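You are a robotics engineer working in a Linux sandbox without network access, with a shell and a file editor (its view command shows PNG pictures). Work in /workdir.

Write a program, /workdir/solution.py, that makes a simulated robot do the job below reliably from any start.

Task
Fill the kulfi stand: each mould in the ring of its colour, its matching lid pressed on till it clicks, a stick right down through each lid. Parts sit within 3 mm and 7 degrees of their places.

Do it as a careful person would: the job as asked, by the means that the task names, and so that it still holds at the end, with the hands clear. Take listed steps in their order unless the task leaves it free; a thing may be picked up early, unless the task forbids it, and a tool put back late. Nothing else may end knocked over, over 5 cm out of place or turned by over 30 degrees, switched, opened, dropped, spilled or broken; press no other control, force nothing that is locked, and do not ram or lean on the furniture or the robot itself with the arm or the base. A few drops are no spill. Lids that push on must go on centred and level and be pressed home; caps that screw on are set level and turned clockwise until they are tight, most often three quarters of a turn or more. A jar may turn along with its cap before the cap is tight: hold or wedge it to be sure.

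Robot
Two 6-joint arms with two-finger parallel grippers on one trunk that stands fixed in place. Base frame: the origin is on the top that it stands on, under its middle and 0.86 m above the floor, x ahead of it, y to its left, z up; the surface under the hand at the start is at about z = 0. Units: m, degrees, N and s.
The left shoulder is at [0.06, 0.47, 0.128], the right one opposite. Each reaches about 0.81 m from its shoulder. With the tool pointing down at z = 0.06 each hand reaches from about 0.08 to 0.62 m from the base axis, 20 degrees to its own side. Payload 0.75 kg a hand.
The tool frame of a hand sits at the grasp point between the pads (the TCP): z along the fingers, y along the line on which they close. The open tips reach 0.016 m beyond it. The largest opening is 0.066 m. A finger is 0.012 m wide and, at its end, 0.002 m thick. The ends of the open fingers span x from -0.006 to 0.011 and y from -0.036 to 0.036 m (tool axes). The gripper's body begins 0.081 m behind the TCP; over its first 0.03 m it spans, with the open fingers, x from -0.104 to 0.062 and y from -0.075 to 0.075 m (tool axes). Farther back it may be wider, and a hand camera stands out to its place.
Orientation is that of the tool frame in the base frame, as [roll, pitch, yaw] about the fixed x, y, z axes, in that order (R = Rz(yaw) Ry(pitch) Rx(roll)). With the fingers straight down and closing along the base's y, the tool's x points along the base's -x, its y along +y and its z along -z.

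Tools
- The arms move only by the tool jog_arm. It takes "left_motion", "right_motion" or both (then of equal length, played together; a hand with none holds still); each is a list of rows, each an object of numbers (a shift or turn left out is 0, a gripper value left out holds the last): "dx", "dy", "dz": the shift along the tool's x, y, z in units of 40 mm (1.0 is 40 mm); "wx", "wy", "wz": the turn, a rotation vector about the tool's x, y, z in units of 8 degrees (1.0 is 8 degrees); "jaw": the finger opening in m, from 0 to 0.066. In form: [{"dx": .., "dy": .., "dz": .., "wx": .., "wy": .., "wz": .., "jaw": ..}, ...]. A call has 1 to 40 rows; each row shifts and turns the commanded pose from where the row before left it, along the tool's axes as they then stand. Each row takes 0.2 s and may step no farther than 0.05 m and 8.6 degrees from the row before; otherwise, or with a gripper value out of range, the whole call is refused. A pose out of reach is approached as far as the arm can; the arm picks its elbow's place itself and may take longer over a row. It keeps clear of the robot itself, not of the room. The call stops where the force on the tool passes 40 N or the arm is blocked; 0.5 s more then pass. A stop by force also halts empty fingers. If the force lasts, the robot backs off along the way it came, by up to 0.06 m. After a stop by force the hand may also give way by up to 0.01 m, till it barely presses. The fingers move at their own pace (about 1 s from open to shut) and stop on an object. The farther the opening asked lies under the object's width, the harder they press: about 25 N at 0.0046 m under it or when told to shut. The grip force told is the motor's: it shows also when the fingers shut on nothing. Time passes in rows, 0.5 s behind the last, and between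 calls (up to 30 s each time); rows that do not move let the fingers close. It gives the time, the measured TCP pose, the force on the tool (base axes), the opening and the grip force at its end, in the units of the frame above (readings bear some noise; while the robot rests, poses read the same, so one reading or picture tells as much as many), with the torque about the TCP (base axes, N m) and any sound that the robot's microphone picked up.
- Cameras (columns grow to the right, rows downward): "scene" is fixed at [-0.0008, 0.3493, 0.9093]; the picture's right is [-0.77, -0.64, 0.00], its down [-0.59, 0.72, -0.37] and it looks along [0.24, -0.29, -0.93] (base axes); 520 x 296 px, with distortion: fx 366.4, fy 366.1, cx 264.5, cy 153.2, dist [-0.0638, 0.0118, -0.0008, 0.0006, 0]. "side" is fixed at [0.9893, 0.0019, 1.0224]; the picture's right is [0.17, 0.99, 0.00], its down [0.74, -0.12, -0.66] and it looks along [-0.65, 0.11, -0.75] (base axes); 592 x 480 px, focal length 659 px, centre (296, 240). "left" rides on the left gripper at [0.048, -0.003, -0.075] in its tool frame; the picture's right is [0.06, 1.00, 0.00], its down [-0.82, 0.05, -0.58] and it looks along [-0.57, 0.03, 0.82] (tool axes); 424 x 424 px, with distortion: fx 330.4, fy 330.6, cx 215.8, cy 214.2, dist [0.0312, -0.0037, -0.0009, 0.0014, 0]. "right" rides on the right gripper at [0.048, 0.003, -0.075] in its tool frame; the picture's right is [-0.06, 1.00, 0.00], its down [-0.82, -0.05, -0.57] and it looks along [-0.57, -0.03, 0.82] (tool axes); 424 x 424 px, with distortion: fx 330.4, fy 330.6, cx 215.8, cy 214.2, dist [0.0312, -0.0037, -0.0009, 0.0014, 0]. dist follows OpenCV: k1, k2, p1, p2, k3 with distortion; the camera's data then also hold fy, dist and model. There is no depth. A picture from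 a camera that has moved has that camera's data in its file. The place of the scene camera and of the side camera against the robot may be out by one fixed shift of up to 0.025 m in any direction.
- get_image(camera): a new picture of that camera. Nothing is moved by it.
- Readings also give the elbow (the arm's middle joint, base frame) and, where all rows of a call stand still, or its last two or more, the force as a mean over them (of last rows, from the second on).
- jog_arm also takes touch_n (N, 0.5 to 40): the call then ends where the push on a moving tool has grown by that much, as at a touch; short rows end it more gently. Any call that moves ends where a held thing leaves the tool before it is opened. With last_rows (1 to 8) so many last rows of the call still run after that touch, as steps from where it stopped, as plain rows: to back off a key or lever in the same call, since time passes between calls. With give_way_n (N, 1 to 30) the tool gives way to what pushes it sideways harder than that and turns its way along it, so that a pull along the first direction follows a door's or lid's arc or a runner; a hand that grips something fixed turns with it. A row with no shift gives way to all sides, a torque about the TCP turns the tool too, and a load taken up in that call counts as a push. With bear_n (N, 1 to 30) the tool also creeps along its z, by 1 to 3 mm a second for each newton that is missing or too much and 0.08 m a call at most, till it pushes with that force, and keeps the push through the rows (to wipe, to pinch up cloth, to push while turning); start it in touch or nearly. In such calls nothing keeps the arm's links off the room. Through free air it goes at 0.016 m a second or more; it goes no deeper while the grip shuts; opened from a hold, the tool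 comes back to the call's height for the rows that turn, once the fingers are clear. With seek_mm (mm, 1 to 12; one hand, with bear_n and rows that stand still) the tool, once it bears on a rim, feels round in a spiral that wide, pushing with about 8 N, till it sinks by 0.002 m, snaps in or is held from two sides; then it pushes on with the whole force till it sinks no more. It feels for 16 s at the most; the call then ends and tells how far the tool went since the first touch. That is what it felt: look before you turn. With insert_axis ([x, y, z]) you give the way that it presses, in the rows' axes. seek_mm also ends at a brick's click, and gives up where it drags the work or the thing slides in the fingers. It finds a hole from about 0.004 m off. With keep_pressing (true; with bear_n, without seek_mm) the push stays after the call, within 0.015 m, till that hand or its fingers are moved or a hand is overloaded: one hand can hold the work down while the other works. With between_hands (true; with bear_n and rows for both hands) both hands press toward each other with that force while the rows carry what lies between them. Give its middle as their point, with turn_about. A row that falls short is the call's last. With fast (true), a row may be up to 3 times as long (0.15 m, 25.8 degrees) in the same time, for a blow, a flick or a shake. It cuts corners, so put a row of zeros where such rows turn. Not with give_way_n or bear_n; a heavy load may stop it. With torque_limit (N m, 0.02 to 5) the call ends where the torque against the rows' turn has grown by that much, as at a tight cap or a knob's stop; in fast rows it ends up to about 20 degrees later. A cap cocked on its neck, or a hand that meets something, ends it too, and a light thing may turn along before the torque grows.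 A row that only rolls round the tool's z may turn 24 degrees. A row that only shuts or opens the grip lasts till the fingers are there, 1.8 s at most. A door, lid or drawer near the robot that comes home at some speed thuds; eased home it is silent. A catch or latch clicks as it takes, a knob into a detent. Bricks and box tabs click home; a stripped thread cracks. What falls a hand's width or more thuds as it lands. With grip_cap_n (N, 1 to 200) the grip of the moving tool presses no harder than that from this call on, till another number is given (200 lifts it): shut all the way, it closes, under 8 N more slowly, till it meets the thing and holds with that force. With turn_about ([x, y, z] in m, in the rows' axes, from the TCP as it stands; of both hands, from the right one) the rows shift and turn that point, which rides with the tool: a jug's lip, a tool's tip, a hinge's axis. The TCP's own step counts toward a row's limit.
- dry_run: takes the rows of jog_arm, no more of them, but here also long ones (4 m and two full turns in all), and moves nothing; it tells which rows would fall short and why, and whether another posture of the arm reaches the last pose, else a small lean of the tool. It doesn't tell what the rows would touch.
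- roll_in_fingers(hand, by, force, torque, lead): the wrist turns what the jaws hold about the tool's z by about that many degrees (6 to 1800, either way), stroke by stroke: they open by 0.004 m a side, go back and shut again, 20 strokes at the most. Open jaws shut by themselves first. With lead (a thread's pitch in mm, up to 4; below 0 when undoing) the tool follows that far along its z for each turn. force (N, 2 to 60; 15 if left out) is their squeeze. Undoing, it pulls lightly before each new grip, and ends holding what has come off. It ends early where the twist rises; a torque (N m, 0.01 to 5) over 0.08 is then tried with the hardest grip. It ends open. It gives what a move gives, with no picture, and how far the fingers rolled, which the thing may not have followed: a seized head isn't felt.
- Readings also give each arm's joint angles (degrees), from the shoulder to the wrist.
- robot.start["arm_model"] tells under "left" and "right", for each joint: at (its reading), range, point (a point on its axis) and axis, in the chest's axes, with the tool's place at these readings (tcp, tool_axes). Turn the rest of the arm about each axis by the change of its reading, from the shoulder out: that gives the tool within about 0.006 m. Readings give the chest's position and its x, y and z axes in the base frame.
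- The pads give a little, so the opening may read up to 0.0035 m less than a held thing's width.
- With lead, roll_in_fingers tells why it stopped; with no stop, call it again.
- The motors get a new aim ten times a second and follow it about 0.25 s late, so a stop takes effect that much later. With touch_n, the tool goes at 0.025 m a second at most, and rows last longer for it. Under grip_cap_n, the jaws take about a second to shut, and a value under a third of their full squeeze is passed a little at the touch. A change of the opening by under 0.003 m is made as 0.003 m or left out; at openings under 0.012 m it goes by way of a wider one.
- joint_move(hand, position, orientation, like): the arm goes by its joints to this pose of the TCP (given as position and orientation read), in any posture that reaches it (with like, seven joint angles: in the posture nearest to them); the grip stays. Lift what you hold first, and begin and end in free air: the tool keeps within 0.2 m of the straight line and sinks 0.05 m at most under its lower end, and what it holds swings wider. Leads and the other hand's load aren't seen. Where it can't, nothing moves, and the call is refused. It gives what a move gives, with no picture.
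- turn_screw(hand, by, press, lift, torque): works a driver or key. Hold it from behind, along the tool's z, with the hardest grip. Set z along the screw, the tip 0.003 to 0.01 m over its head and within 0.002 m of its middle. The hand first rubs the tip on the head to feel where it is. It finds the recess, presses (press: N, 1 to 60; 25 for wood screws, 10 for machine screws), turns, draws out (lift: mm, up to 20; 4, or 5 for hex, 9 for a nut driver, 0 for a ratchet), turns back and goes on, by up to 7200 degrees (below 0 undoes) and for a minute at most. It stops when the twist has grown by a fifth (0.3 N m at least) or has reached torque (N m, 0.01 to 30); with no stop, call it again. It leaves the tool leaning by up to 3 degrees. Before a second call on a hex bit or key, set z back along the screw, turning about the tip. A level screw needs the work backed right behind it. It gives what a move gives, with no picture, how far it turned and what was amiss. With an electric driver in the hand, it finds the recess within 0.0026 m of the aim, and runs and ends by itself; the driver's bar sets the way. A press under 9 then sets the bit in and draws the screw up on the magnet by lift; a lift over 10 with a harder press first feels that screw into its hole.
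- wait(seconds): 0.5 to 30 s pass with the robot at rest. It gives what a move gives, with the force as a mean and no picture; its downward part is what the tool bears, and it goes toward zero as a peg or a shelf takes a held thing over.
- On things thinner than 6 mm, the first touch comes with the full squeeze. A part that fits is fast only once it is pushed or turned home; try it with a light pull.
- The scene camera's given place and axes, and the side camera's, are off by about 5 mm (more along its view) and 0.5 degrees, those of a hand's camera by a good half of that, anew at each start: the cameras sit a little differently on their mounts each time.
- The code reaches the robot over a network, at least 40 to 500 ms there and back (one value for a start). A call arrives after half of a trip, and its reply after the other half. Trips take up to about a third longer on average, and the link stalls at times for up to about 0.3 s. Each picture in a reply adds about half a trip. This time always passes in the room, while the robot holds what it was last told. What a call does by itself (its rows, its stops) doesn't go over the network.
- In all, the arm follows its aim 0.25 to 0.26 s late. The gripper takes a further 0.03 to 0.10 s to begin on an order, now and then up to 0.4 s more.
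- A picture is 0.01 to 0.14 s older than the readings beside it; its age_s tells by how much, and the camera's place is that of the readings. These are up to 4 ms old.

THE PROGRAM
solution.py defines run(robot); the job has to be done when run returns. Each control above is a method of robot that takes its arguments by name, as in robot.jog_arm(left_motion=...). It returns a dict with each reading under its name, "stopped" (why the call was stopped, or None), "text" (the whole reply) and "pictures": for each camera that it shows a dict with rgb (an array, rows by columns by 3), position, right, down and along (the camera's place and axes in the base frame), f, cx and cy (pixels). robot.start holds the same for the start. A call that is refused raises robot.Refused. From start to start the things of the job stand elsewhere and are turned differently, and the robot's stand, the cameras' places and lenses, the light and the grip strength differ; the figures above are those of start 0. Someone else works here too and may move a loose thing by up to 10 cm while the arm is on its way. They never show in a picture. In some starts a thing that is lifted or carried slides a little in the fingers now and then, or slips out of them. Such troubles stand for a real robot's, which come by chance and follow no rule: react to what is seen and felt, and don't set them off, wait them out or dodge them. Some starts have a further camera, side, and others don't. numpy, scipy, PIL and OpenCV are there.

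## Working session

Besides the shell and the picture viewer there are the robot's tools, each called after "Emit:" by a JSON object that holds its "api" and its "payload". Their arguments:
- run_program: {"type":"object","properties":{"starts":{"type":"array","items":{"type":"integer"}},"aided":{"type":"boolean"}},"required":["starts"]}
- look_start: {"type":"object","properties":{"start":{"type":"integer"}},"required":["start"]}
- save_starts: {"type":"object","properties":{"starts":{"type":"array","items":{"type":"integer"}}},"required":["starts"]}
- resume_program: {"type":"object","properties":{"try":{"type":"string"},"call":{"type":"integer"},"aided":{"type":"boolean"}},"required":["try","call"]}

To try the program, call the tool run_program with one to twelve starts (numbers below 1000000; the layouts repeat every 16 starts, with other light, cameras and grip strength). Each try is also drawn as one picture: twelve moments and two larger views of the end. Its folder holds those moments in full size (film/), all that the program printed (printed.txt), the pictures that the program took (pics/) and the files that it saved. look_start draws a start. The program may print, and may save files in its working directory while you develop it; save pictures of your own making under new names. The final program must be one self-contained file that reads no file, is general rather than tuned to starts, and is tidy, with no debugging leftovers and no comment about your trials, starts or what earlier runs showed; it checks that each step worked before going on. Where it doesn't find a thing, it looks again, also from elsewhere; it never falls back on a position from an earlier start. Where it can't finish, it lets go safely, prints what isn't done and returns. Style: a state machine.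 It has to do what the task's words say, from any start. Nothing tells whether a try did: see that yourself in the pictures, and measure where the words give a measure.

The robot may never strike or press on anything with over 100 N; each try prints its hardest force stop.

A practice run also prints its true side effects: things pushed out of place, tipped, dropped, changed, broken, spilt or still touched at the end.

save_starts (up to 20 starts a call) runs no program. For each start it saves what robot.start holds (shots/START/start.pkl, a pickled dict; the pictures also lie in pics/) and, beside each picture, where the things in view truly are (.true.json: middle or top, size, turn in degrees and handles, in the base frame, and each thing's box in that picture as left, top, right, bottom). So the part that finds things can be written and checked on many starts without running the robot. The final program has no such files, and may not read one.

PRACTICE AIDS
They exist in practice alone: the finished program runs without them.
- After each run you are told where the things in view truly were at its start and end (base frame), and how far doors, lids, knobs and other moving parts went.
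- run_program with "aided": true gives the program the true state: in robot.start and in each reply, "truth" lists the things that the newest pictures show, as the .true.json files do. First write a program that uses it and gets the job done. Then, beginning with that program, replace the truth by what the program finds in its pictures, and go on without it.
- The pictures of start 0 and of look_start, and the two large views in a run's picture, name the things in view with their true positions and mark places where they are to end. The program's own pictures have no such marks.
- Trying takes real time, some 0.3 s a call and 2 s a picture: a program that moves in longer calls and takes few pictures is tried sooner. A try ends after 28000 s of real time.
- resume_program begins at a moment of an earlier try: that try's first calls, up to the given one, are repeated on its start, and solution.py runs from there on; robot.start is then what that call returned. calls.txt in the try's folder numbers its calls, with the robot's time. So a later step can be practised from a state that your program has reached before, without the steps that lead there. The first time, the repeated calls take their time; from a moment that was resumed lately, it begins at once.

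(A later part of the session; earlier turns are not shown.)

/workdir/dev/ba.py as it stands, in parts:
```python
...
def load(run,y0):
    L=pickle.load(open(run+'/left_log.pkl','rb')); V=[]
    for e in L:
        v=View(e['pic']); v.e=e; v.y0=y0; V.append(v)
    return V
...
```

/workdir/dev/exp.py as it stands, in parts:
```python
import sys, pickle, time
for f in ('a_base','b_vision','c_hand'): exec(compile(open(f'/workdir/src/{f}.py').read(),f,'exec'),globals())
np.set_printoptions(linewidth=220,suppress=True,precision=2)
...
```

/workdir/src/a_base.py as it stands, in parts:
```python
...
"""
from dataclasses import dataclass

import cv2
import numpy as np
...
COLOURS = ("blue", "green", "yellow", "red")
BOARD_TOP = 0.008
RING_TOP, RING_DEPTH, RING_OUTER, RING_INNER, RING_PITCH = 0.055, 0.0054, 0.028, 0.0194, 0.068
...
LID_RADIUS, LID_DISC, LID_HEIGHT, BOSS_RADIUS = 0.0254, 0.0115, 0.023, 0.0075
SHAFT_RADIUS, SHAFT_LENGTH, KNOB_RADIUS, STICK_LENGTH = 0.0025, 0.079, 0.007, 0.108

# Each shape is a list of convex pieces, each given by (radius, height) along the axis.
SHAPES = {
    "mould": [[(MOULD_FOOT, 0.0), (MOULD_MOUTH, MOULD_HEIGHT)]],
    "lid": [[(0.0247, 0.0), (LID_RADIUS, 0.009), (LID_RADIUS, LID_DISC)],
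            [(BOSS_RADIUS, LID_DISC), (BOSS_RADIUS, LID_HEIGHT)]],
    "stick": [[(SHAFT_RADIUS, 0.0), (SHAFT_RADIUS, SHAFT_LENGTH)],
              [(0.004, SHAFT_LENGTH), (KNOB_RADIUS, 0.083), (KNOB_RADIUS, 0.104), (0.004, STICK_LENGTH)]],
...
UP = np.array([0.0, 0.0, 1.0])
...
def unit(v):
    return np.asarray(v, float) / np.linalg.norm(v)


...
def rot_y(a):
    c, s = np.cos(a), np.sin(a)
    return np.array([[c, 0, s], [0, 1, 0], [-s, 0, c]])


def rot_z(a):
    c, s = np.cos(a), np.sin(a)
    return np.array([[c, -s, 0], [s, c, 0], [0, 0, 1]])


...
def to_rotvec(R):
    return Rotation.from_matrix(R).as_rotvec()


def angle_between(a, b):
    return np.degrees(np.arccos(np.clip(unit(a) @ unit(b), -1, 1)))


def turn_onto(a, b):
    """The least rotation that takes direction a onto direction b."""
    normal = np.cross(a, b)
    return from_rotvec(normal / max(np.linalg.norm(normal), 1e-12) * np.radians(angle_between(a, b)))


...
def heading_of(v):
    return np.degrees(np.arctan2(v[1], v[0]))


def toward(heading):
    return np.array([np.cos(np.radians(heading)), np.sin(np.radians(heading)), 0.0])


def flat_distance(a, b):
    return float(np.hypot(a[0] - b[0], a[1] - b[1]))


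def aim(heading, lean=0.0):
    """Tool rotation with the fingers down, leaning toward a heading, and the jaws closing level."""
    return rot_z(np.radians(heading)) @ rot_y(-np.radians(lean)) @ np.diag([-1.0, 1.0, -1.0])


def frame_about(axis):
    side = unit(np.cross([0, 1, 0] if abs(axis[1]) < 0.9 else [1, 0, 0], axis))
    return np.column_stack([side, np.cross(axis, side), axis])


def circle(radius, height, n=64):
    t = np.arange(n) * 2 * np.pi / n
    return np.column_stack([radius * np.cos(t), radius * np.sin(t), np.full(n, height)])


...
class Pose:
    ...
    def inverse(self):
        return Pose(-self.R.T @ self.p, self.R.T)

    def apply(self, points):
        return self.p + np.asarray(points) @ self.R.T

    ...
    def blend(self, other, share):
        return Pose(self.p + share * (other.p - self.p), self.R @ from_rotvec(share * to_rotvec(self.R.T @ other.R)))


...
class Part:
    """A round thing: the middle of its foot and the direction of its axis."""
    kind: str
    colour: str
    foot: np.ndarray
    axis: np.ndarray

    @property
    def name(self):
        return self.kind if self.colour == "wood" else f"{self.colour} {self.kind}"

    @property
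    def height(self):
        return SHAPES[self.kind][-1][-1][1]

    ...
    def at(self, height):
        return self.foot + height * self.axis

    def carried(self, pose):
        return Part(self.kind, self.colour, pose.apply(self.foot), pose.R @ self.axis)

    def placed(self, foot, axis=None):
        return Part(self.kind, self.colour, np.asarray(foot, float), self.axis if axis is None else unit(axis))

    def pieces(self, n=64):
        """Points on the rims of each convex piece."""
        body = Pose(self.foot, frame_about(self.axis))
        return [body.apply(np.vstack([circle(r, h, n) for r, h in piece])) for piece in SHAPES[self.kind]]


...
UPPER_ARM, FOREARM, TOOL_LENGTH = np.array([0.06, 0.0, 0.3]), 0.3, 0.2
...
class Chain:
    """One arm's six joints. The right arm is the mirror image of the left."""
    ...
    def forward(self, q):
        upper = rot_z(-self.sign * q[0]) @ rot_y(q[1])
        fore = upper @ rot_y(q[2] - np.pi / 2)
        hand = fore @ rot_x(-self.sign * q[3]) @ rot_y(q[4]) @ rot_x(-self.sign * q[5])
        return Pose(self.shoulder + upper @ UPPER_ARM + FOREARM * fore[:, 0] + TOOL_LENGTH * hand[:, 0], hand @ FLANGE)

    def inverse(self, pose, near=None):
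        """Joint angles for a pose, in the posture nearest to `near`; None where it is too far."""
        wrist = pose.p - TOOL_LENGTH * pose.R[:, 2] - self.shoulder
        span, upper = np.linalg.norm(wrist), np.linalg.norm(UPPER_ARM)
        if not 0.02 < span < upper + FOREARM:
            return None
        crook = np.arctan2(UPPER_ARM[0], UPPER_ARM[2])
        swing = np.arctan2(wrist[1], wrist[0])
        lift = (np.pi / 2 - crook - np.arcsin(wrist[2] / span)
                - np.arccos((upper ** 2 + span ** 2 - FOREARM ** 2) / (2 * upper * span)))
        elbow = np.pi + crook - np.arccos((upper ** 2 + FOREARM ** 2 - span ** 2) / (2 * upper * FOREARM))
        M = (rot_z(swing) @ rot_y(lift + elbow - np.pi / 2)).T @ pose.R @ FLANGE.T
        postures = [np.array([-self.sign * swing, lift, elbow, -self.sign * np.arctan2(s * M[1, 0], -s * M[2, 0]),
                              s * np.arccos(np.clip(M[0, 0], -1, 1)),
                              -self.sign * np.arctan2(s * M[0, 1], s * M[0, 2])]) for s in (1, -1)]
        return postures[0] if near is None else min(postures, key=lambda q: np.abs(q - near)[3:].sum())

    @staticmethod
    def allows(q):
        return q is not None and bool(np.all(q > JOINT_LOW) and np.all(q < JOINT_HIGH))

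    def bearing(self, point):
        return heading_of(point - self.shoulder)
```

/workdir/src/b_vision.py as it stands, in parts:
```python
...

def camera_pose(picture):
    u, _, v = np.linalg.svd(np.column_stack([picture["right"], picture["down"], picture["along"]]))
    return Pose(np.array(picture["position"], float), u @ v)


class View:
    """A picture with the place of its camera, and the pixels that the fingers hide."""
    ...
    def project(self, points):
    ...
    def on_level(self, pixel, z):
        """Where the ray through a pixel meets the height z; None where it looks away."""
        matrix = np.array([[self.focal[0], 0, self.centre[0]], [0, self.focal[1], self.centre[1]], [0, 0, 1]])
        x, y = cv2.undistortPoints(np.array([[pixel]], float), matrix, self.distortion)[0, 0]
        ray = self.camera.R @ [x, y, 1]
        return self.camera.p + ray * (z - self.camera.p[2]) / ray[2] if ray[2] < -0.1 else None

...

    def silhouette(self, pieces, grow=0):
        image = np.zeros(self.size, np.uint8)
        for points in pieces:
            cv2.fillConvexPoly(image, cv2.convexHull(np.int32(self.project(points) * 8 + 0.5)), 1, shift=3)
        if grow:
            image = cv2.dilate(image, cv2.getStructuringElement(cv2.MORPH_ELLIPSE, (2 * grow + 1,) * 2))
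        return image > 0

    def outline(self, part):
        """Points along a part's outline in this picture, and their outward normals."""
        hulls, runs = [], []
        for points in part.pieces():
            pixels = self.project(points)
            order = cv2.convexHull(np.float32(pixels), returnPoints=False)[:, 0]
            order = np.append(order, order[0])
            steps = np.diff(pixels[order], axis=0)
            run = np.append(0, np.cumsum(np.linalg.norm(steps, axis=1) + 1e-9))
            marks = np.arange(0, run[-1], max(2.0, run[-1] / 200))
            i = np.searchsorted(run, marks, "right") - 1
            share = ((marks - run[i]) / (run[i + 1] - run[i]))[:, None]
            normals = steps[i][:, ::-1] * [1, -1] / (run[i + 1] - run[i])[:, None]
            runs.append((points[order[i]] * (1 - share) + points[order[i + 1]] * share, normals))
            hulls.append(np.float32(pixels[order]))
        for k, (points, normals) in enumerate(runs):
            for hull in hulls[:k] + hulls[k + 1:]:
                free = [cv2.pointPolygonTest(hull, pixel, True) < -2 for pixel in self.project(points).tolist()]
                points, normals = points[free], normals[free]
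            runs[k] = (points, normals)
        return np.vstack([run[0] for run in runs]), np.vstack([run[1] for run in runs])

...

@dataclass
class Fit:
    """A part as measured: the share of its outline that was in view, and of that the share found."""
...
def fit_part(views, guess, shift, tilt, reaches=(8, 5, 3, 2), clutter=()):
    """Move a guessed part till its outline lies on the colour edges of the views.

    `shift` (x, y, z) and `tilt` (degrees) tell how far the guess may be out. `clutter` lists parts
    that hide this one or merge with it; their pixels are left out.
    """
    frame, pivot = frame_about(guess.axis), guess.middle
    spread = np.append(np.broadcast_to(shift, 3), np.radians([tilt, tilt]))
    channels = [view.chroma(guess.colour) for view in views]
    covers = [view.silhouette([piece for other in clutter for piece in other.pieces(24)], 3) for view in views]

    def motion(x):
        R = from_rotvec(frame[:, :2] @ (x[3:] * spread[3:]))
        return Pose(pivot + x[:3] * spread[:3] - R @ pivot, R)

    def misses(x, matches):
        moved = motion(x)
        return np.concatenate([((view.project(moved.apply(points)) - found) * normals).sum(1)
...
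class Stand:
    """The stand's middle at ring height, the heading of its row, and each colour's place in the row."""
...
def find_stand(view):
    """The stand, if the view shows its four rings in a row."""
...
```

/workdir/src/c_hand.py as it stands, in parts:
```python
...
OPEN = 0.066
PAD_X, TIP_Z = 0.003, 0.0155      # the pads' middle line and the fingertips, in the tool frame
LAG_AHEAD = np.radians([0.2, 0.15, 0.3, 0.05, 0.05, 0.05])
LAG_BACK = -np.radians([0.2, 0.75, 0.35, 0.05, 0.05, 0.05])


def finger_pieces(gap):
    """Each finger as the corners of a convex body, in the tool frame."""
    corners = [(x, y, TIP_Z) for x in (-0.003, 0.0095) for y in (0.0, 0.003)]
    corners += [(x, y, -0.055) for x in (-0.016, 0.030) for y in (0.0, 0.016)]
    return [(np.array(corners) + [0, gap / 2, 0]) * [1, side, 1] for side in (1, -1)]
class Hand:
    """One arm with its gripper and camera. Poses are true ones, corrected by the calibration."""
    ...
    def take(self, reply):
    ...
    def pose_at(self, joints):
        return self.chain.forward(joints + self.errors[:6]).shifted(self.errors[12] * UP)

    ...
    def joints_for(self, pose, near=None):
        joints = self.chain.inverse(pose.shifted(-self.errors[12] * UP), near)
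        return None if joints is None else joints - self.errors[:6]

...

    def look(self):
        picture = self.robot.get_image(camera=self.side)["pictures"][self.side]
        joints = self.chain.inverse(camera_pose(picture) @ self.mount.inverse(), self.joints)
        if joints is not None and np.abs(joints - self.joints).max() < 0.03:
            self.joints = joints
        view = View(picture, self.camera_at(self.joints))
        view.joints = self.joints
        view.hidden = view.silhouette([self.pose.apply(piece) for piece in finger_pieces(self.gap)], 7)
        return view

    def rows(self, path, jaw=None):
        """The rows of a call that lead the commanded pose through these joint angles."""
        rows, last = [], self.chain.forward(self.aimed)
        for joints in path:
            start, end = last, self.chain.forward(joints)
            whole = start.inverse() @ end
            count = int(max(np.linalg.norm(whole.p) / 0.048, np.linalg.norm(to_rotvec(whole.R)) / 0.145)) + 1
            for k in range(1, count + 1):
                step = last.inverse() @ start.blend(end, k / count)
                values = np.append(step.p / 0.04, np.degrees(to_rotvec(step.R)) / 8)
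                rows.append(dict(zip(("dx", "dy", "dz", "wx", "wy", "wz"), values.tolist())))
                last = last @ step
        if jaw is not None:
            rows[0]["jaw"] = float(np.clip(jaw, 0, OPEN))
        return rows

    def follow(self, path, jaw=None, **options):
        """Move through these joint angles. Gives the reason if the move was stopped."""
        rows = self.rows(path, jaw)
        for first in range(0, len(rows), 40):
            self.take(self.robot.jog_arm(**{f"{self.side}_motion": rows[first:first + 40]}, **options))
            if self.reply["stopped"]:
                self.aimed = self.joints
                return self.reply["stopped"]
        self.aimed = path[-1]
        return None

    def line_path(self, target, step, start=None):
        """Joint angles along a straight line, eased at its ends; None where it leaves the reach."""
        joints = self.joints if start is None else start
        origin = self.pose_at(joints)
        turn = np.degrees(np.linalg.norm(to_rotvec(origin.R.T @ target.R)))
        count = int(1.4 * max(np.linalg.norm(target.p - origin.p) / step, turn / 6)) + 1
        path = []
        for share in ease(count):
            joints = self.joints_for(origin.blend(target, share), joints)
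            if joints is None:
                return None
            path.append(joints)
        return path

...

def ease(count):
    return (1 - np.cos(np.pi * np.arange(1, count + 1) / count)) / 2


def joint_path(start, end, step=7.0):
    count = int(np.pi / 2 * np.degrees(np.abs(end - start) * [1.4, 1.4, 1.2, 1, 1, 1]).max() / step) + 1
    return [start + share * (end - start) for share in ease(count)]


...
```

```bash
cd /workdir && python3 - <<'E'
import re
a=open('src/a_base.py').read()
a=a.replace('''from dataclasses import dataclass

import cv2''','''from collections import Counter
from dataclasses import dataclass, replace
from enum import Enum, auto

import cv2''')
a=a.replace('''    """A round thing: the middle of its foot and the direction of its axis."""
    kind: str
    colour: str
    foot: np.ndarray
    axis: np.ndarray
''','''    """A round thing: the middle of its foot, the direction of its axis, and how much of it is sunk from sight."""
    kind: str
    colour: str
    foot: np.ndarray
    axis: np.ndarray
    sunk: float = 0.0
''')
a=a.replace('''@dataclass
class Part:''','''@dataclass(eq=False)
class Part:''')
a=a.replace('''        return Part(self.kind, self.colour, pose.apply(self.foot), pose.R @ self.axis)

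    def placed(self, foot, axis=None):
        return Part(self.kind, self.colour, np.asarray(foot, float), self.axis if axis is None else unit(axis))

    def pieces(self, n=64):
        """Points on the rims of each convex piece."""
        body = Pose(self.foot, frame_about(self.axis))
        return [body.apply(np.vstack([circle(r, h, n) for r, h in piece])) for piece in SHAPES[self.kind]]
''','''        return replace(self, foot=pose.apply(self.foot), axis=pose.R @ self.axis)

    def shifted(self, shift):
        return replace(self, foot=self.foot + shift)

    def pieces(self, n=64):
        """Points on the rims of each convex piece, as far as it is not sunk."""
        body, pieces = Pose(self.foot, frame_about(self.axis)), []
        for piece in SHAPES[self.kind]:
            radii, heights = np.transpose(piece)
            if heights[-1] >= self.sunk:
                rims = [circle(np.interp(h, heights, radii), h, n) for h in np.maximum(heights, self.sunk)]
                pieces.append(body.apply(np.vstack(rims)))
        return pieces

    @property
    def bottom(self):
        return np.vstack(self.pieces(16))[:, 2].min()
''')
a=a.replace('''def frame_about(axis):
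    side = unit(np.cross([0, 1, 0] if abs(axis[1]) < 0.9 else [1, 0, 0], axis))
    return np.column_stack([side, np.cross(axis, side), axis])
''','''def frame_about(axis):
    """A rotation whose z is this axis and whose y is level."""
    return rot_z(np.arctan2(axis[1], axis[0])) @ rot_y(np.arctan2(np.hypot(axis[0], axis[1]), axis[2]))
''')
a=a.replace('''        return postures[0] if near is None else min(postures, key=lambda q: np.abs(q - near)[3:].sum())
''','''        return min(postures, key=lambda q: abs(q[3]) if near is None else np.abs(q - near)[3:].sum())
''')
a=a.replace('''"""Joint angles for a pose, in the posture nearest to `near`; None where it is too far."""''','''"""Joint angles for a pose, nearest to `near` or else with the forearm least rolled; None if out of reach."""''')
a=a.replace('''    def bearing(self, point):
        return heading_of(point - self.shoulder)
''','''    def elbow(self, q):
        return self.shoulder + rot_z(-self.sign * q[0]) @ rot_y(q[1]) @ UPPER_ARM
''')
open('src/a_base.py','w').write(a)

b=open('src/b_vision.py').read()
b=b.replace('''    def outline(self, part):''','''    def labels(self, colour, known=()):
        """For each pixel: is it of this colour, is it background, or can nothing be told (UNKNOWN)?"""
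        labels = self.mask(colour).astype(np.uint8)
        others = np.any([self.mask(other) for other in COLOURS if other != colour], axis=0) & (labels == 0)
        labels[others | self.hidden | self.cover(known, 2)] = UNKNOWN
        return labels

    def overlap(self, part, labels):
        """The share of a part that can be judged here, how much of that has its colour, and how much around it."""
        hulls = [self.project(points) for points in part.pieces(16)]
        low, high = np.floor(np.vstack(hulls).min(0)) - 6, np.ceil(np.vstack(hulls).max(0)) + 6
        if np.any(high < 0) or np.any(low > self.size[::-1]) or np.any(high - low > 700):
            return 0.0, 0.0, 0.0
        patch = cv2.warpAffine(labels, np.column_stack([np.eye(2), -low]), np.int32(high - low).tolist(),
                               flags=cv2.INTER_NEAREST, borderValue=UNKNOWN)
        inside = draw_hulls(patch.shape, [hull - low for hull in hulls])
        within, around = patch[inside], patch[grown(inside, 4) & ~grown(inside, 1)]
        within, around = within[within != UNKNOWN], around[around != UNKNOWN]
        return len(within) / max(inside.sum(), 1), within.sum() / (len(within) + 1), around.sum() / (len(around) + 1)

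    def outline(self, part):''')
b=b.replace('''    def silhouette(self, pieces, grow=0):
        image = np.zeros(self.size, np.uint8)
        for points in pieces:
            cv2.fillConvexPoly(image, cv2.convexHull(np.int32(self.project(points) * 8 + 0.5)), 1, shift=3)
        if grow:
            image = cv2.dilate(image, cv2.getStructuringElement(cv2.MORPH_ELLIPSE, (2 * grow + 1,) * 2))
        return image > 0
''','''    def silhouette(self, pieces, grow):
        ahead = [points for points in pieces if ((points - self.camera.p) @ self.camera.R[:, 2]).min() > 0.005]
        return grown(draw_hulls(self.size, [self.project(points) for points in ahead]), grow)

    def cover(self, parts, grow):
        return self.silhouette([piece for part in parts for piece in part.pieces(24)], grow)
''')
b=b.replace('''def camera_pose(picture):''','''UNKNOWN = 2


def disc(radius):
    return cv2.getStructuringElement(cv2.MORPH_ELLIPSE, (2 * radius + 1,) * 2)


def grown(mask, radius):
    return cv2.dilate(mask.astype(np.uint8), disc(radius)) > 0


def draw_hulls(size, hulls):
    image = np.zeros(size, np.uint8)
    for pixels in hulls:
        cv2.fillConvexPoly(image, cv2.convexHull(np.int32(pixels * 8 + 0.5)), 1, shift=3)
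    return image > 0


def camera_pose(picture):''')
b=b.replace("covers = [view.silhouette([piece for other in clutter for piece in other.pieces(24)], 3) for view in views]","covers = [view.cover(clutter, 3) for view in views]")
b+='''

def attitudes(kind, colour):
    """The ways in which a loose part can come to rest, each standing on the origin."""
    slope = {"mould": 0.1, "stick": 0.055, "lid": -1.5}[kind]
    count = {"mould": 12, "stick": 24, "lid": 4}[kind]
    axes = [UP] + [unit(toward(360 * k / count) + slope * UP) for k in range(count)]
    parts = [Part(kind, colour, np.zeros(3), axis) for axis in axes + [unit([1e-3, 0, -1])] * (kind != "stick")]
    return [part.shifted(-part.bottom * UP) for part in parts]


class Search:
    """Finds the loose parts of one colour that agree with all of several views."""

    def __init__(self, views, colour, known, area):
        self.views, self.colour, self.known, self.area = views, colour, list(known), area
        self.labels = [view.labels(colour, known) for view in views]

    def score(self, part):
        seen, filled, spilt = np.transpose([view.overlap(part, own) for view, own in zip(self.views, self.labels)])
        return float(seen @ (filled - 0.7 * spilt) / (seen.sum() + 0.4))

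    def blobs(self, view, labels):
        """The middles of the patches that are about as large as a part, or as a stick's knob."""
        scale = view.focal[0] / (view.camera.p[2] * 1.15)
        least, most, neck = (0.008, 0.035, 0.004) if self.colour == "wood" else (0.022, 0.085, 0.002)
        mask = cv2.morphologyEx(np.uint8(labels == 1), cv2.MORPH_OPEN, disc(max(1, round(neck * scale))))
        _, _, stats, middles = cv2.connectedComponentsWithStats(mask)
        return [middle for middle, area in zip(middles[1:], stats[1:, cv2.CC_STAT_AREA])
                if least < np.sqrt(area) / scale < most]

    def guesses(self, kind):
        """For each patch in each view, the resting places of such a part that would explain it best."""
        resting = attitudes(kind, self.colour)
        for view, labels in zip(self.views, self.labels):
            for pixel in self.blobs(view, labels):
                rated = []
                for part in resting:
                    mark = part.at({"mould": 0.04, "lid": 0.008, "stick": 0.094}[kind])
                    for level in (BOARD_TOP - 0.002, RING_TOP):
                        place = view.on_level(pixel, level + mark[2])
                        if place is not None and self.area.holds(place, level):
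                            guess = part.shifted(place - mark)
                            guess.sunk = HOLDER_DEPTH * (kind == "stick" and part.tilt < 1)
                            seen, filled, spilt = view.overlap(guess, labels)
                            rated.append((np.sqrt(seen) * (filled - spilt), guess))
                yield from (guess for _, guess in sorted(rated, key=lambda pair: -pair[0])[:3])

    def find(self, kinds):
        """The best match among these kinds of part, which is then set aside; None if nothing matches."""
        best, best_score = None, 0.45
        for kind in kinds:
            for guess in sorted(self.guesses(kind), key=self.score, reverse=True)[:2]:
                upright = kind == "stick" and guess.tilt < 1
                fit = fit_part(self.views, guess, (0.008, 0.008, 0.001 if upright else 0.004), 0.7 if upright else 12,
                               (10, 7, 4, 3, 2), self.known)
                score = self.score(fit.part)
                if score > best_score and fit.quality > 0.3:
                    best, best_score = fit.part, score
        if best is not None:
            self.known.append(best)
            for view, labels in zip(self.views, self.labels):
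                labels[view.cover([best], 3)] = UNKNOWN
        return best
'''
open('src/b_vision.py','w').write(b)
a=open('src/a_base.py').read()
a=a.replace('''SHAFT_RADIUS, SHAFT_LENGTH, KNOB_RADIUS, STICK_LENGTH = 0.0025, 0.079, 0.007, 0.108
''','''SHAFT_RADIUS, SHAFT_LENGTH, KNOB_RADIUS, STICK_LENGTH = 0.0025, 0.079, 0.007, 0.108
STAND_SIZE = np.array([0.284, 0.068, RING_TOP])
MOULD_DEPTH, LID_DEPTH, HOLDER_DEPTH = 0.0375, 0.009, 0.04     # in the ring, over the rim, in the sticks' holder
''')
open('src/a_base.py','w').write(a)

c=open('src/c_hand.py').read()
i=c.index('    def rows(self'); j=c.index('def ease(count)')
c=c[:i]+'''    def rows(self, path, jaw=None):
        """The rows of a call that lead the commanded pose through these joint angles."""
        rows, last = [], self.chain.forward(self.aimed)
        for joints in path:
            start, end = last, self.chain.forward(joints)
            whole = start.inverse() @ end
            count = int(max(np.linalg.norm(whole.p) / 0.048, np.linalg.norm(to_rotvec(whole.R)) / 0.145)) + 1
            for k in range(1, count + 1):
                step = last.inverse() @ start.blend(end, k / count)
                values = np.append(step.p / 0.04, np.degrees(to_rotvec(step.R)) / 8)
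                rows.append(dict(zip(("dx", "dy", "dz", "wx", "wy", "wz"), values.tolist())))
                last = last @ step
        if jaw is not None:
            rows[0]["jaw"] = float(np.clip(jaw, 0, OPEN))
        return rows

    def follow(self, path, jaw=None, **options):
        """Command these joint angles one after the other."""
        rows = self.rows(path, jaw)
        for first in range(0, len(rows), 40):
            self.take(self.robot.jog_arm(**{f"{self.side}_motion": rows[first:first + 40]}, **options))
            if self.reply["stopped"]:
                self.aimed = self.joints
                raise Setback(self.reply["stopped"])
        self.aimed = path[-1]

    def line_path(self, target, step):
        """Joint angles along a straight line, eased at its ends."""
        origin, path = self.pose, [self.joints]
        turn = np.degrees(np.linalg.norm(to_rotvec(origin.R.T @ target.R)))
        for share in ease(int(1.4 * max(np.linalg.norm(target.p - origin.p) / step, turn / 6)) + 1):
            path.append(self.joints_for(origin.blend(target, share), path[-1]))
            if path[-1] is None:
                raise Setback("out of reach")
        return path[1:]

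    def glide(self, path, jaw=None):
        """Follow a path through free air, each joint aimed ahead by as much as friction holds it back."""
        led, before, lead = [], self.joints, np.clip(self.aimed - self.joints, LAG_BACK, LAG_AHEAD)
        for joints in path:
            moves = np.abs(joints - before) > 0.002
            lead = np.where(moves, np.where(joints > before, LAG_AHEAD, LAG_BACK), lead)
            before = np.where(moves, joints, before)
            led.append(joints + lead)
        self.follow(led, jaw)
        if np.linalg.norm(self.pose.p - self.pose_at(path[-1]).p) > 0.02:
            self.aimed = self.joints
            raise Setback("the arm fell short")
        self.aimed = self.aimed + 0.4 * (self.joints - path[-1])     # the command itself is never told

    def line(self, target, step=0.03, jaw=None):
        self.glide(self.line_path(target, step), jaw)

    def nudge(self, shift, step=0.008):
        """Shift the command, so that it keeps its lead and friction changes little."""
        lead = self.aimed - self.joints
        path = [joints + lead for joints in self.line_path(self.pose.shifted(shift), step)]
        self.follow(path + path[-1:])

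    def centre(self, point, place, tolerance, tries=6):
        """Bring a point of the tool over a place. Its height is left alone: going up would reverse the friction."""
        for _ in range(tries):
            miss = (place - self.pose.apply(point)) * [1, 1, 0]
            if np.linalg.norm(miss) < tolerance:
                return
            self.nudge(0.8 * miss)

    def lower(self, point, height, slack=0.005):
        """Let a point of the tool down to a height. Gives by how much it stayed above, held up by something."""
        for attempt in range(4):
            left = self.pose.apply(point)[2] - height
            if left < 0.0005 or slack <= 0:
                break
            drop = min(left, slack + 0.001) if attempt else left
            self.nudge(-drop * UP)
            slack -= drop - (left - self.pose.apply(point)[2] + height)
        return self.pose.apply(point)[2] - height

    def push(self, rest, force):
        """From the joint angles at which the tool touches, push straight down with about this force."""
        height = self.chain.forward(rest).p[2]
        levers = np.array([self.chain.forward(rest + 1e-4 * e).p[2] - height for e in np.eye(6)]) / 1e-4
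        self.follow([rest - force * levers / STIFFNESS] * 2)

    def jaws(self, gap, force=None):
        self.follow([self.aimed], gap, **({} if force is None else {"grip_cap_n": force}))


'''+c[j:]
c=c.replace('''LAG_BACK = -np.radians([0.2, 0.75, 0.35, 0.05, 0.05, 0.05])
''','''LAG_BACK = -np.radians([0.2, 0.75, 0.35, 0.05, 0.05, 0.05])
STIFFNESS = np.array([100, 250, 260, 40, 100, 40])     # of the joints, in N m per radian


class Setback(Exception):
    """A step did not work out."""
''')
c=c.replace('''    def look(self):
        picture''','''    def look(self):
        """A view from the hand's camera, with the fingers blanked out."""
        picture''')
open('src/c_hand.py','w').write(c)
E
cat > src/d_plan.py <<'E'
# ------------------------------------------------------------------------------------- planning

def box_points(*spans):
    """Points on the faces of a box that has these spans along x, y and z."""
    grid = np.stack(np.meshgrid(*[np.linspace(a, b, int((b - a) / 0.016) + 2) for a, b in spans]), -1).reshape(-1, 3)
    return grid[np.any((grid == grid.min(0)) | (grid == grid.max(0)), axis=1)]


def finger_points(gap):
    return np.vstack([piece[:4] + share * (piece[4:] - piece[:4])
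                      for piece in finger_pieces(gap) for share in np.linspace(0, 1.35, 12)])


def outside(excess):
    """The signed distance from a body, given by how far a point exceeds each of its bounds."""
    return np.linalg.norm(np.maximum(excess, 0), axis=0) + np.minimum(np.max(excess, axis=0), 0)


HAND_BODY = np.vstack([box_points((-0.035, 0.035), (-0.075, 0.075), (-0.111, -0.081)),     # the fingers' rail
                       box_points((-0.104, 0.062), (-0.03, 0.03), (-0.125, -0.081)),       # bracket and camera
                       box_points((-0.035, 0.035), (-0.035, 0.035), (-0.24, -0.125))])     # wrist
GRIP_POINT = np.array([PAD_X, 0.0, 0.005])
SIGHT = unit([-0.48, 0.0, 0.88])       # in the tool frame: the line from the camera that the fingers leave free
BACK_OFF = 0.07


@dataclass(frozen=True)
class Handling:
    """How a kind of part is taken: where along it, how wide and how hard, and what opening shows a hold."""
    height: float
    opening: float
    force: float
    hold: tuple
    lift: float


HANDLING = {"mould": Handling(0.066, OPEN, 14, (0.034, 0.046), 0.05),
            "lid": Handling(0.016, 0.036, 22, (0.010, 0.018), 0.04),
            "stick": Handling(0.096, 0.036, 22, (0.009, 0.016), 0.055)}


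class Area:
    """The work area around the stand. Anything may stand beyond it, so the arm stays inside."""

    def __init__(self, stand):
        across = toward(stand.heading - 90)
        self.pose = Pose(stand.centre * [1, 1, 0], rot_z(np.radians(stand.heading - 90 * np.sign(across[0]))))
        self.far, self.wide = 0.21, 0.38

    def local(self, points):
        return self.pose.inverse().apply(points)

    def holds(self, place, level):
        """Can a part rest there: on the top within reach of the work, or else on the stand?"""
        x, y, _ = self.local(place)
        if level > BOARD_TOP:
            return abs(x) < STAND_SIZE[1] and abs(y) < STAND_SIZE[0] / 2 + 0.02
        return -0.4 < x < self.far + 0.07 and abs(y) < self.wide + 0.03

    def take_in(self, part):
        x, y, _ = self.local(part.middle)
        self.far, self.wide = max(self.far, x + 0.04), max(self.wide, abs(y) + 0.1)


class Planner:
    """Chooses poses and paths that the arm reaches with ease and that keep clear of all that is known."""

    def __init__(self, hand, area, parts, holders=()):
        self.hand, self.area = hand, area
        shoulder = hand.chain.shoulder * [1, 1, 0]
        cones = [(shoulder, UP, 0.016, 0.11, 0.11), (shoulder, UP, 0.17, 0.07, 0.07),
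                 (shoulder - [0.12, 0, 0], UP, 0.07, 0.07, 0.07),
                 (np.zeros(3), UP, 0.07, 0.055, 0.04), (np.zeros(3), unit([-0.25, 0, 1]), 0.9, 0.03, 0.03)]
        cones += [(place * [1, 1, 0], UP, BOARD_TOP + HOLDER_DEPTH, 0.033, 0.033) for place in holders]
        for part in parts:
            for piece in SHAPES[part.kind]:
                (r0, h0), (r1, h1) = piece[0], piece[-1]
                cones.append((part.at(h0), part.axis, h1 - h0, *((KNOB_RADIUS,) * 2 if len(piece) > 3 else (r0, r1))))
        self.cones = [np.array(column) for column in zip(*cones)]

    def room(self, points):
        """How far the nearest of these points is from the robot's base and mast, the things and the area's bounds."""
        foot, axis, length, low, high = self.cones
        along = points @ axis.T - (foot * axis).sum(1)
        apart = (points ** 2).sum(1)[:, None] - 2 * points @ foot.T + (foot ** 2).sum(1) - along ** 2
        radial = np.sqrt(np.maximum(apart, 0)) - low - (high - low) * np.clip(along / length, 0, 1)
        x, y, z = self.area.local(points).T
        stand = [np.abs(x) - STAND_SIZE[1] / 2, np.abs(y) - STAND_SIZE[0] / 2, z - RING_TOP]
        return min(outside([radial, np.maximum(-along, along - length)]).min(), outside(stand).min(),
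                   self.area.far - x.max(), self.area.wide - np.abs(y).max())

    def slack(self, joints, gap, held=None, free=False):
        """The room that the arm has in this posture; in `free` flight the fingers also keep off the top."""
        pose, chain = self.hand.pose_at(joints), self.hand.chain
        body, fingers = pose.apply(HAND_BODY), pose.apply(finger_points(gap))
        if held is not None:
            fingers = np.vstack([fingers, *held.carried(pose).pieces(10)])
        upper = chain.elbow(joints) - chain.shoulder
        ahead = np.vstack([body[HAND_BODY[:, 2] > -0.13], fingers]) - chain.shoulder
        own = np.linalg.norm(ahead - np.clip(ahead @ upper / (upper @ upper), 0, 1)[:, None] * upper, axis=1).min()
        return min(self.room(body) - 0.006, body[:, 2].min() - BOARD_TOP - 0.006, own - 0.05, self.room(fingers) + 0.003,
                   fingers[:, 2].min() - BOARD_TOP if free else 1.0)

    def strain(self, poses, gap, held=None, free=False):
        """How awkward a run of poses is for the arm; infinite where it cannot take them."""
        postures = [self.hand.joints_for(pose) for pose in poses]
        if not all(Chain.allows(q) and abs(q[4]) > 0.2 and q[4] * postures[0][4] > 0 for q in postures):
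            return np.inf
        q = np.abs(np.degrees(postures))
        cost = (np.maximum(35 - q[:, 2], 0) ** 2 / 300 + np.maximum(q[:, 2] - 150, 0) ** 2 / 600
                + np.maximum(35 - q[:, 4], 0) ** 2 / 300 + (q[:, 3] / 70) ** 2 + (q[:, 5] / 250) ** 2).max()
        slack = min(self.slack(joints, gap, held, free) for joints in postures)
        return np.inf if slack < 0.004 else cost + 4 * max(1 - slack / 0.025, 0) ** 2

    def grips(self, part, lean):
        """Poses that take a part with the fingers at this angle to its axis, the easiest first."""
        handling, found = HANDLING[part.kind], []
        for turn in range(0, 360, 15):
            grip = grip_pose(part, frame_about(part.axis) @ aim(turn, lean))
            if grip is not None:
                poses = [grip, backed_off(grip), grip.shifted(handling.lift * UP)]
                found.append((self.strain(poses, handling.opening) + (grip.R[2, 1] / 0.3) ** 2, grip))
        return sorted((pair for pair in found if pair[0] < np.inf), key=lambda pair: pair[0])

    def release(self, held, goal, rise):
        """The easiest pose that sets a held part down as `goal`, coming from `rise` above, and its cost."""
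        upright = turn_onto(held.axis, UP)
        poses = [pose_for(held, goal, frame_about(goal.axis) @ rot_z(np.radians(turn)) @ upright)
                 for turn in range(0, 360, 15)]
        costs = [self.strain([pose, pose.shifted(rise * UP), backed_off(pose, 0.04)], HANDLING[held.kind].opening)
                 + (pose.R[2, 1] / 0.3) ** 2 if pose.R[2, 2] < 0.05 else np.inf for pose in poses]
        return min(costs), poses[int(np.argmin(costs))]

    def transfer(self, part, goal, rise):
        """The grip that best serves to bring a part to its goal, with its cost; no grip if there is none."""
        best = (np.inf, None)
        for lean in sorted(range(-100, 101, 5), key=abs):
            cost = (lean / 40) ** 2
            if cost > best[0]:
                break
            for strain, grip in self.grips(part, lean)[:1]:
                held = part.carried(grip.inverse())
                cost += strain + self.release(held, goal, rise)[0] + 2 * (not self.hand.sees(held.foot))
                best = min(best, (cost, grip), key=lambda pair: pair[0])
        return best

    def viewpoint(self, point, distance, heading, slant, held=None):
        """A pose from which the camera sees a point, looking about this way and this far off the vertical."""
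        best = (np.inf, None)
        options = [((swing / 35) ** 2 + (tip / 14) ** 2 + ((scale - 1) / 0.15) ** 2, swing, tip, scale)
                   for swing in range(-180, 180, 15) for tip in range(-20, 31, 10) for scale in (0.85, 1, 1.2)]
        for cost, swing, tip, scale in sorted(options):
            if cost > best[0]:
                break
            R = aim(heading + swing, slant + tip - angle_between(SIGHT, UP))
            pose = Pose(point - R @ (self.hand.mount.p + scale * distance * SIGHT), R)
            best = min(best, (cost + self.strain([pose], OPEN, held, free=True), pose), key=lambda pair: pair[0])
        return best[1]

    def raised(self, joints, height):
        """This posture lifted: straight up where the arm reaches that, else about the shoulder."""
        pose = self.hand.pose_at(joints)
        lifted = self.hand.joints_for(pose.shifted(height * UP), joints)
        if Chain.allows(lifted) and np.abs(lifted - joints).max() < 0.9:
            return lifted
        return joints - [0, height / max(flat_distance(pose.p, self.hand.chain.shoulder), 0.3), 0, 0, 0, 0]

    def route(self, target, gap, held=None):
        """The lowest path to a pose that has as much room as its two ends allow."""
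        start, end = self.hand.joints, self.hand.joints_for(target)
        if end is None:
            raise Setback("out of reach")
        wanted = min(0.022, *(self.slack(joints, gap, held, free=True) - 0.002 for joints in (start, end)))
        best = (-np.inf, None)
        for height in (0.0, 0.03, 0.06, 0.1, 0.15, 0.2):
            top = max(self.hand.pose.p[2], target.p[2]) + height - 0.03
            stops = [self.raised(joints, max(top - self.hand.pose_at(joints).p[2], height / 2)) for joints in (start, end)]
            path = joint_path([start, *stops, end] if height else [start, end])
            slack = min(self.slack(joints, gap, held, free=True) for joints in path)
            best = max(best, (slack, path), key=lambda pair: pair[0])
            if slack >= wanted:
                break
        if best[0] < min(wanted, 0.003):
            raise Setback("no free way")
        return best[1]


def backed_off(pose, distance=BACK_OFF):
    return pose.shifted(-distance * pose.R[:, 2])


def pose_for(held, goal, R):
    """The tool pose, turned as nearly like R as may be, that puts a held part where `goal` is."""
    R = turn_onto(R @ held.axis, goal.axis) @ R
    return Pose(goal.foot - R @ held.foot, R)


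def grip_pose(part, R):
    """The pose with this rotation that takes a part, the fingertips just clear of what lies under them."""
    handling = HANDLING[part.kind]
    if R[2, 2] > -0.5:
        return None
    height = handling.height - 0.006 * (part.kind == "mould") * np.linalg.norm(np.cross(R[:, 2], part.axis))
    pose = Pose(part.at(height) - R @ GRIP_POINT, R)
    tips = pose.apply(np.vstack([piece[:4] for piece in finger_pieces(handling.opening)]))
    if part.kind == "lid":
        over_disc = ((tips - part.at(LID_DISC)) @ part.axis).min()
        return pose.shifted((0.001 - over_disc) * part.axis) if R[:, 2] @ part.axis < -0.64 else None
    lift = max(part.bottom + 0.002 - tips[:, 2].min(), 0.0) if part.tilt > 45 else 0.0
    return pose.shifted(lift * UP) if lift < 0.008 else None
E
python3 - <<'E'
c=open('/workdir/src/c_hand.py').read()
c=c.replace('''def joint_path(start, end, step=7.0):
    count = int(np.pi / 2 * np.degrees(np.abs(end - start) * [1.4, 1.4, 1.2, 1, 1, 1]).max() / step) + 1
    return [start + share * (end - start) for share in ease(count)]
''','''def joint_path(stops, step=6.5):
    """Joint angles along a line through these postures, eased at its ends and at most `step` degrees apart."""
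    legs = np.degrees(np.abs(np.diff(stops, axis=0)) * [1.6, 1.8, 1.4, 1, 1, 1]).max(1)
    run = np.append(0, np.cumsum(legs + 1e-6))
    marks = run[-1] * ease(int(np.pi / 2 * run[-1] / step) + 2)
    return list(np.column_stack([np.interp(marks, run, angles) for angles in np.transpose(stops)]))
''')
c=c.replace('''    def look(self):
''','''    def sees(self, point):
        """Is this point of the tool frame well within the camera's picture?"""
        x, y, z = self.mount.inverse().apply(point)
        return max(abs(x), abs(y)) < 0.58 * z

    def look(self):
''')
open('/workdir/src/c_hand.py','w').write(c)
E
sed -i "s/for f in ('a_base','b_vision','c_hand')/for f in ('a_base','b_vision','c_hand','d_plan')/" dev/exp.py
cat > dev/layouts.py <<'E'
from exp import *
import json
def things(i):
    T={}
    for c in('scene','side','left','right'):
        for t in json.load(open(f'/workdir/shots/{i}/pics/000_{c}.true.json'))['things']: T[(t['name'],tuple(t['centre']))]=t
    return list(T.values())
def layout(i,mouth=180):
    s=pickle.load(open(f'/workdir/shots/{i}/start.pkl','rb')); parts=[]; T=things(i)
    y0=[t for t in T if 'board' in t['name']][0]['centre'][1]
    for t in T:
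        w=t['name'].split(); c=np.array(t['centre'])
        if t['name'].endswith('kulfi mould'):
            ax=UP if t['tilt']<45 else unit(toward(mouth if np.isscalar(mouth) else mouth.get((i,w[0]),180))+0.1*UP); parts.append(Part('mould',w[0],c-ax*.0375,ax))
        elif t['name'].endswith('mould lid'):
            ax=rot_y(np.radians(t['tilt']))@UP; parts.append(Part('lid',w[0],c-ax*.0115,ax))
    parts+=[Part('stick','wood',np.array([x,y0-.224,.008]),UP,HOLDER_DEPTH) for x in(.236,.296,.356,.416)]
    S=Stand(np.array([.32,y0,RING_TOP]),90,dict(zip(COLOURS,[-1.5,-.5,.5,1.5])))
    class R: start=s
    return s,Hand(R,'left'),S,parts
E
cat > dev/t_lying.py <<'E'
from layouts import *
out={}
for i in range(16):
    s,H,S,parts=layout(i)
    V=[View(s['pictures'][c],camera_pose(s['pictures'][c])) for c in('scene','side')]
    f=[find_stand(v) for v in V]
    print(i,[None if x is None else (x.centre[:2]*1000,round(x.heading),[x.slots[c] for c in COLOURS]) for x in f])
    for p in parts:
        if p.kind=='mould' and p.tilt>45:
            r=[]
            for v in V:
                lab=v.labels(p.colour); best=(0,0)
                for h in range(120,241,5):
                    ax=unit(toward(h)+.1*UP)
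                    for dx in np.arange(-.03,.031,.005):
                        for dy in np.arange(-.02,.021,.005):
                            a,b,c=v.overlap(Part('mould',p.colour,p.middle+[dx,dy,0]-ax*.0375,ax),lab); best=max(best,(a*(b-c),h))
                r.append(best)
            out[(i,p.colour)]=max(r)[1]; print('   ',p.name,p.middle*1000,r)
print(out)
E
cd dev && time python3 t_lying.py
```

```text
0 [(array([328., 206.]), -90, [np.float64(1.5), np.float64(0.5), np.float64(-0.5), np.float64(-1.5)]), (array([335., 212.]), -89, [np.float64(1.5), np.float64(0.5), np.float64(-0.5), np.float64(-1.5)])]
    yellow mould [133. 318.  18.] [(np.float64(0.9020952380952381), 180), (np.float64(0.9314881789565335), 180)]
1 [None, (array([304., 192.]), -89, [np.float64(1.5), np.float64(0.5), np.float64(-0.5), np.float64(-1.5)])]
2 [(array([313., 170.]), -90, [np.float64(1.5), np.float64(0.5), np.float64(-0.5), np.float64(-1.5)]), (array([316., 182.]), -90, [np.float64(1.5), np.float64(0.5), np.float64(-0.5), np.float64(-1.5)])]
    green mould [138.  58.  18.] [(np.float64(0.5973274003648222), 205), (np.float64(0.9545263204537399), 180)]
3 [(array([330., 190.]), -90, [np.float64(1.5), np.float64(0.5), np.float64(-0.5), np.float64(-1.5)]), None]
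    yellow mould [126. 294.  19.] [(np.float64(0.9257520183546911), 175), (np.float64(0.8912732474964234), 175)]
    blue mould [138. 222.  19.] [(np.float64(0.9776581594480006), 180), (np.float64(0.9050203527815468), 180)]Traceback (most recent call last):
  File "/workdir/dev/t_lying.py", line 4, in <module>
    s,H,S,parts=layout(i)
                ~~~~~~^^^
  File "/workdir/dev/layouts.py", line 10, in layout
    y0=[t for t in T if 'board' in t['name']][0]['centre'][1]
       ~~~~~~~~~~~~~~~~~~~~~~~~~~~~~~~~~~~~~~^^^
IndexError: list index out of range

real	0m9.766s
user	0m8.736s
sys	0m0.712s
```

```bash
cd /workdir/dev && sed -i "s/y0=\[t for t in T if 'board' in t\['name'\]\]\[0\]\['centre'\]\[1\]/y0=round([t for t in T if t['name']=='kulfi stick'][0]['centre'][1]+.224,2)/" layouts.py && sed -i "s/\[x.slots\[c\] for c in COLOURS\]/float(x.slots['blue'])/; s/print('   ',p.name,p.middle\*1000,r)/print('   ',p.name,p.middle*1000,np.array(r).ravel())/" t_lying.py && time python3 t_lying.py
```

```text
0 [(array([328., 206.]), -90, 1.5), (array([335., 212.]), -89, 1.5)]
    yellow mould [133. 318.  18.] [  0.9  180.     0.93 180.  ]
1 [None, (array([304., 192.]), -89, 1.5)]
2 [(array([313., 170.]), -90, 1.5), (array([316., 182.]), -90, 1.5)]
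    green mould [138.  58.  18.] [  0.6  205.     0.95 180.  ]
3 [(array([330., 190.]), -90, 1.5), None]
    yellow mould [126. 294.  19.] [  0.93 175.     0.89 175.  ]
    blue mould [138. 222.  19.] [  0.98 180.     0.91 180.  ]
4 [(array([325.5, 186. ]), -91, 1.5), (array([328., 184.]), -90, 1.5)]
5 [None, (array([323., 214.]), -89, 1.5)]
6 [(array([315.5, 186.5]), -89, 1.5), (array([306., 204.]), -90, 1.5)]
    yellow mould [138. 287.  18.] [  0.91 180.     0.92 180.  ]
7 [(array([329.5, 130. ]), -89, 1.5), (array([324., 140.]), -90, 1.5)]
    red mould [120.  70.  18.] [  0.93 180.     0.97 180.  ]
    yellow mould [120. 344.  18.] [  0.86 180.     0.95 175.  ]
8 [None, (array([330. , 215.5]), -90, 1.5)]
    yellow mould [115. 339.  19.] [  0.97 180.     0.87 180.  ]
    blue mould [130. 248.  18.] [  0.98 180.     0.93 175.  ]
9 [(array([305. , 231.5]), -90, 1.5), (array([310., 243.]), -90, 1.5)]
    red mould [135. 209.  19.] [  0.94 175.     0.96 175.  ]
10 [None, (array([305.5, 307.5]), -89, 1.5)]
11 [None, (array([310., 216.]), -90, 1.5)]
12 [(array([318., 215.]), -90, 1.5), (array([320., 221.]), -90, 1.5)]
13 [None, (array([330., 195.]), -90, 1.5)]
    blue mould [137. 272.  18.] [  0.94 175.     0.96 175.  ]
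14 [(array([328.5, 159.5]), -91, 1.5), (array([324., 162.]), -90, 1.5)]
    yellow mould [138. 281.  19.] [  0.89 180.     0.9  180.  ]
15 [(array([314. , 216.5]), -90, 1.5), (array([316. , 218.5]), -90, 1.5)]
    blue mould [136. 244.  19.] [  0.93 180.     0.94 180.  ]
{(0, 'yellow'): 180, (2, 'green'): 180, (3, 'yellow'): 175, (3, 'blue'): 180, (6, 'yellow'): 180, (7, 'red'): 180, (7, 'yellow'): 175, (8, 'yellow'): 180, (8, 'blue'): 180, (9, 'red'): 175, (13, 'blue'): 175, (14, 'yellow'): 180, (15, 'blue'): 180}
real	0m28.839s
user	0m26.326s
sys	0m1.919s
```

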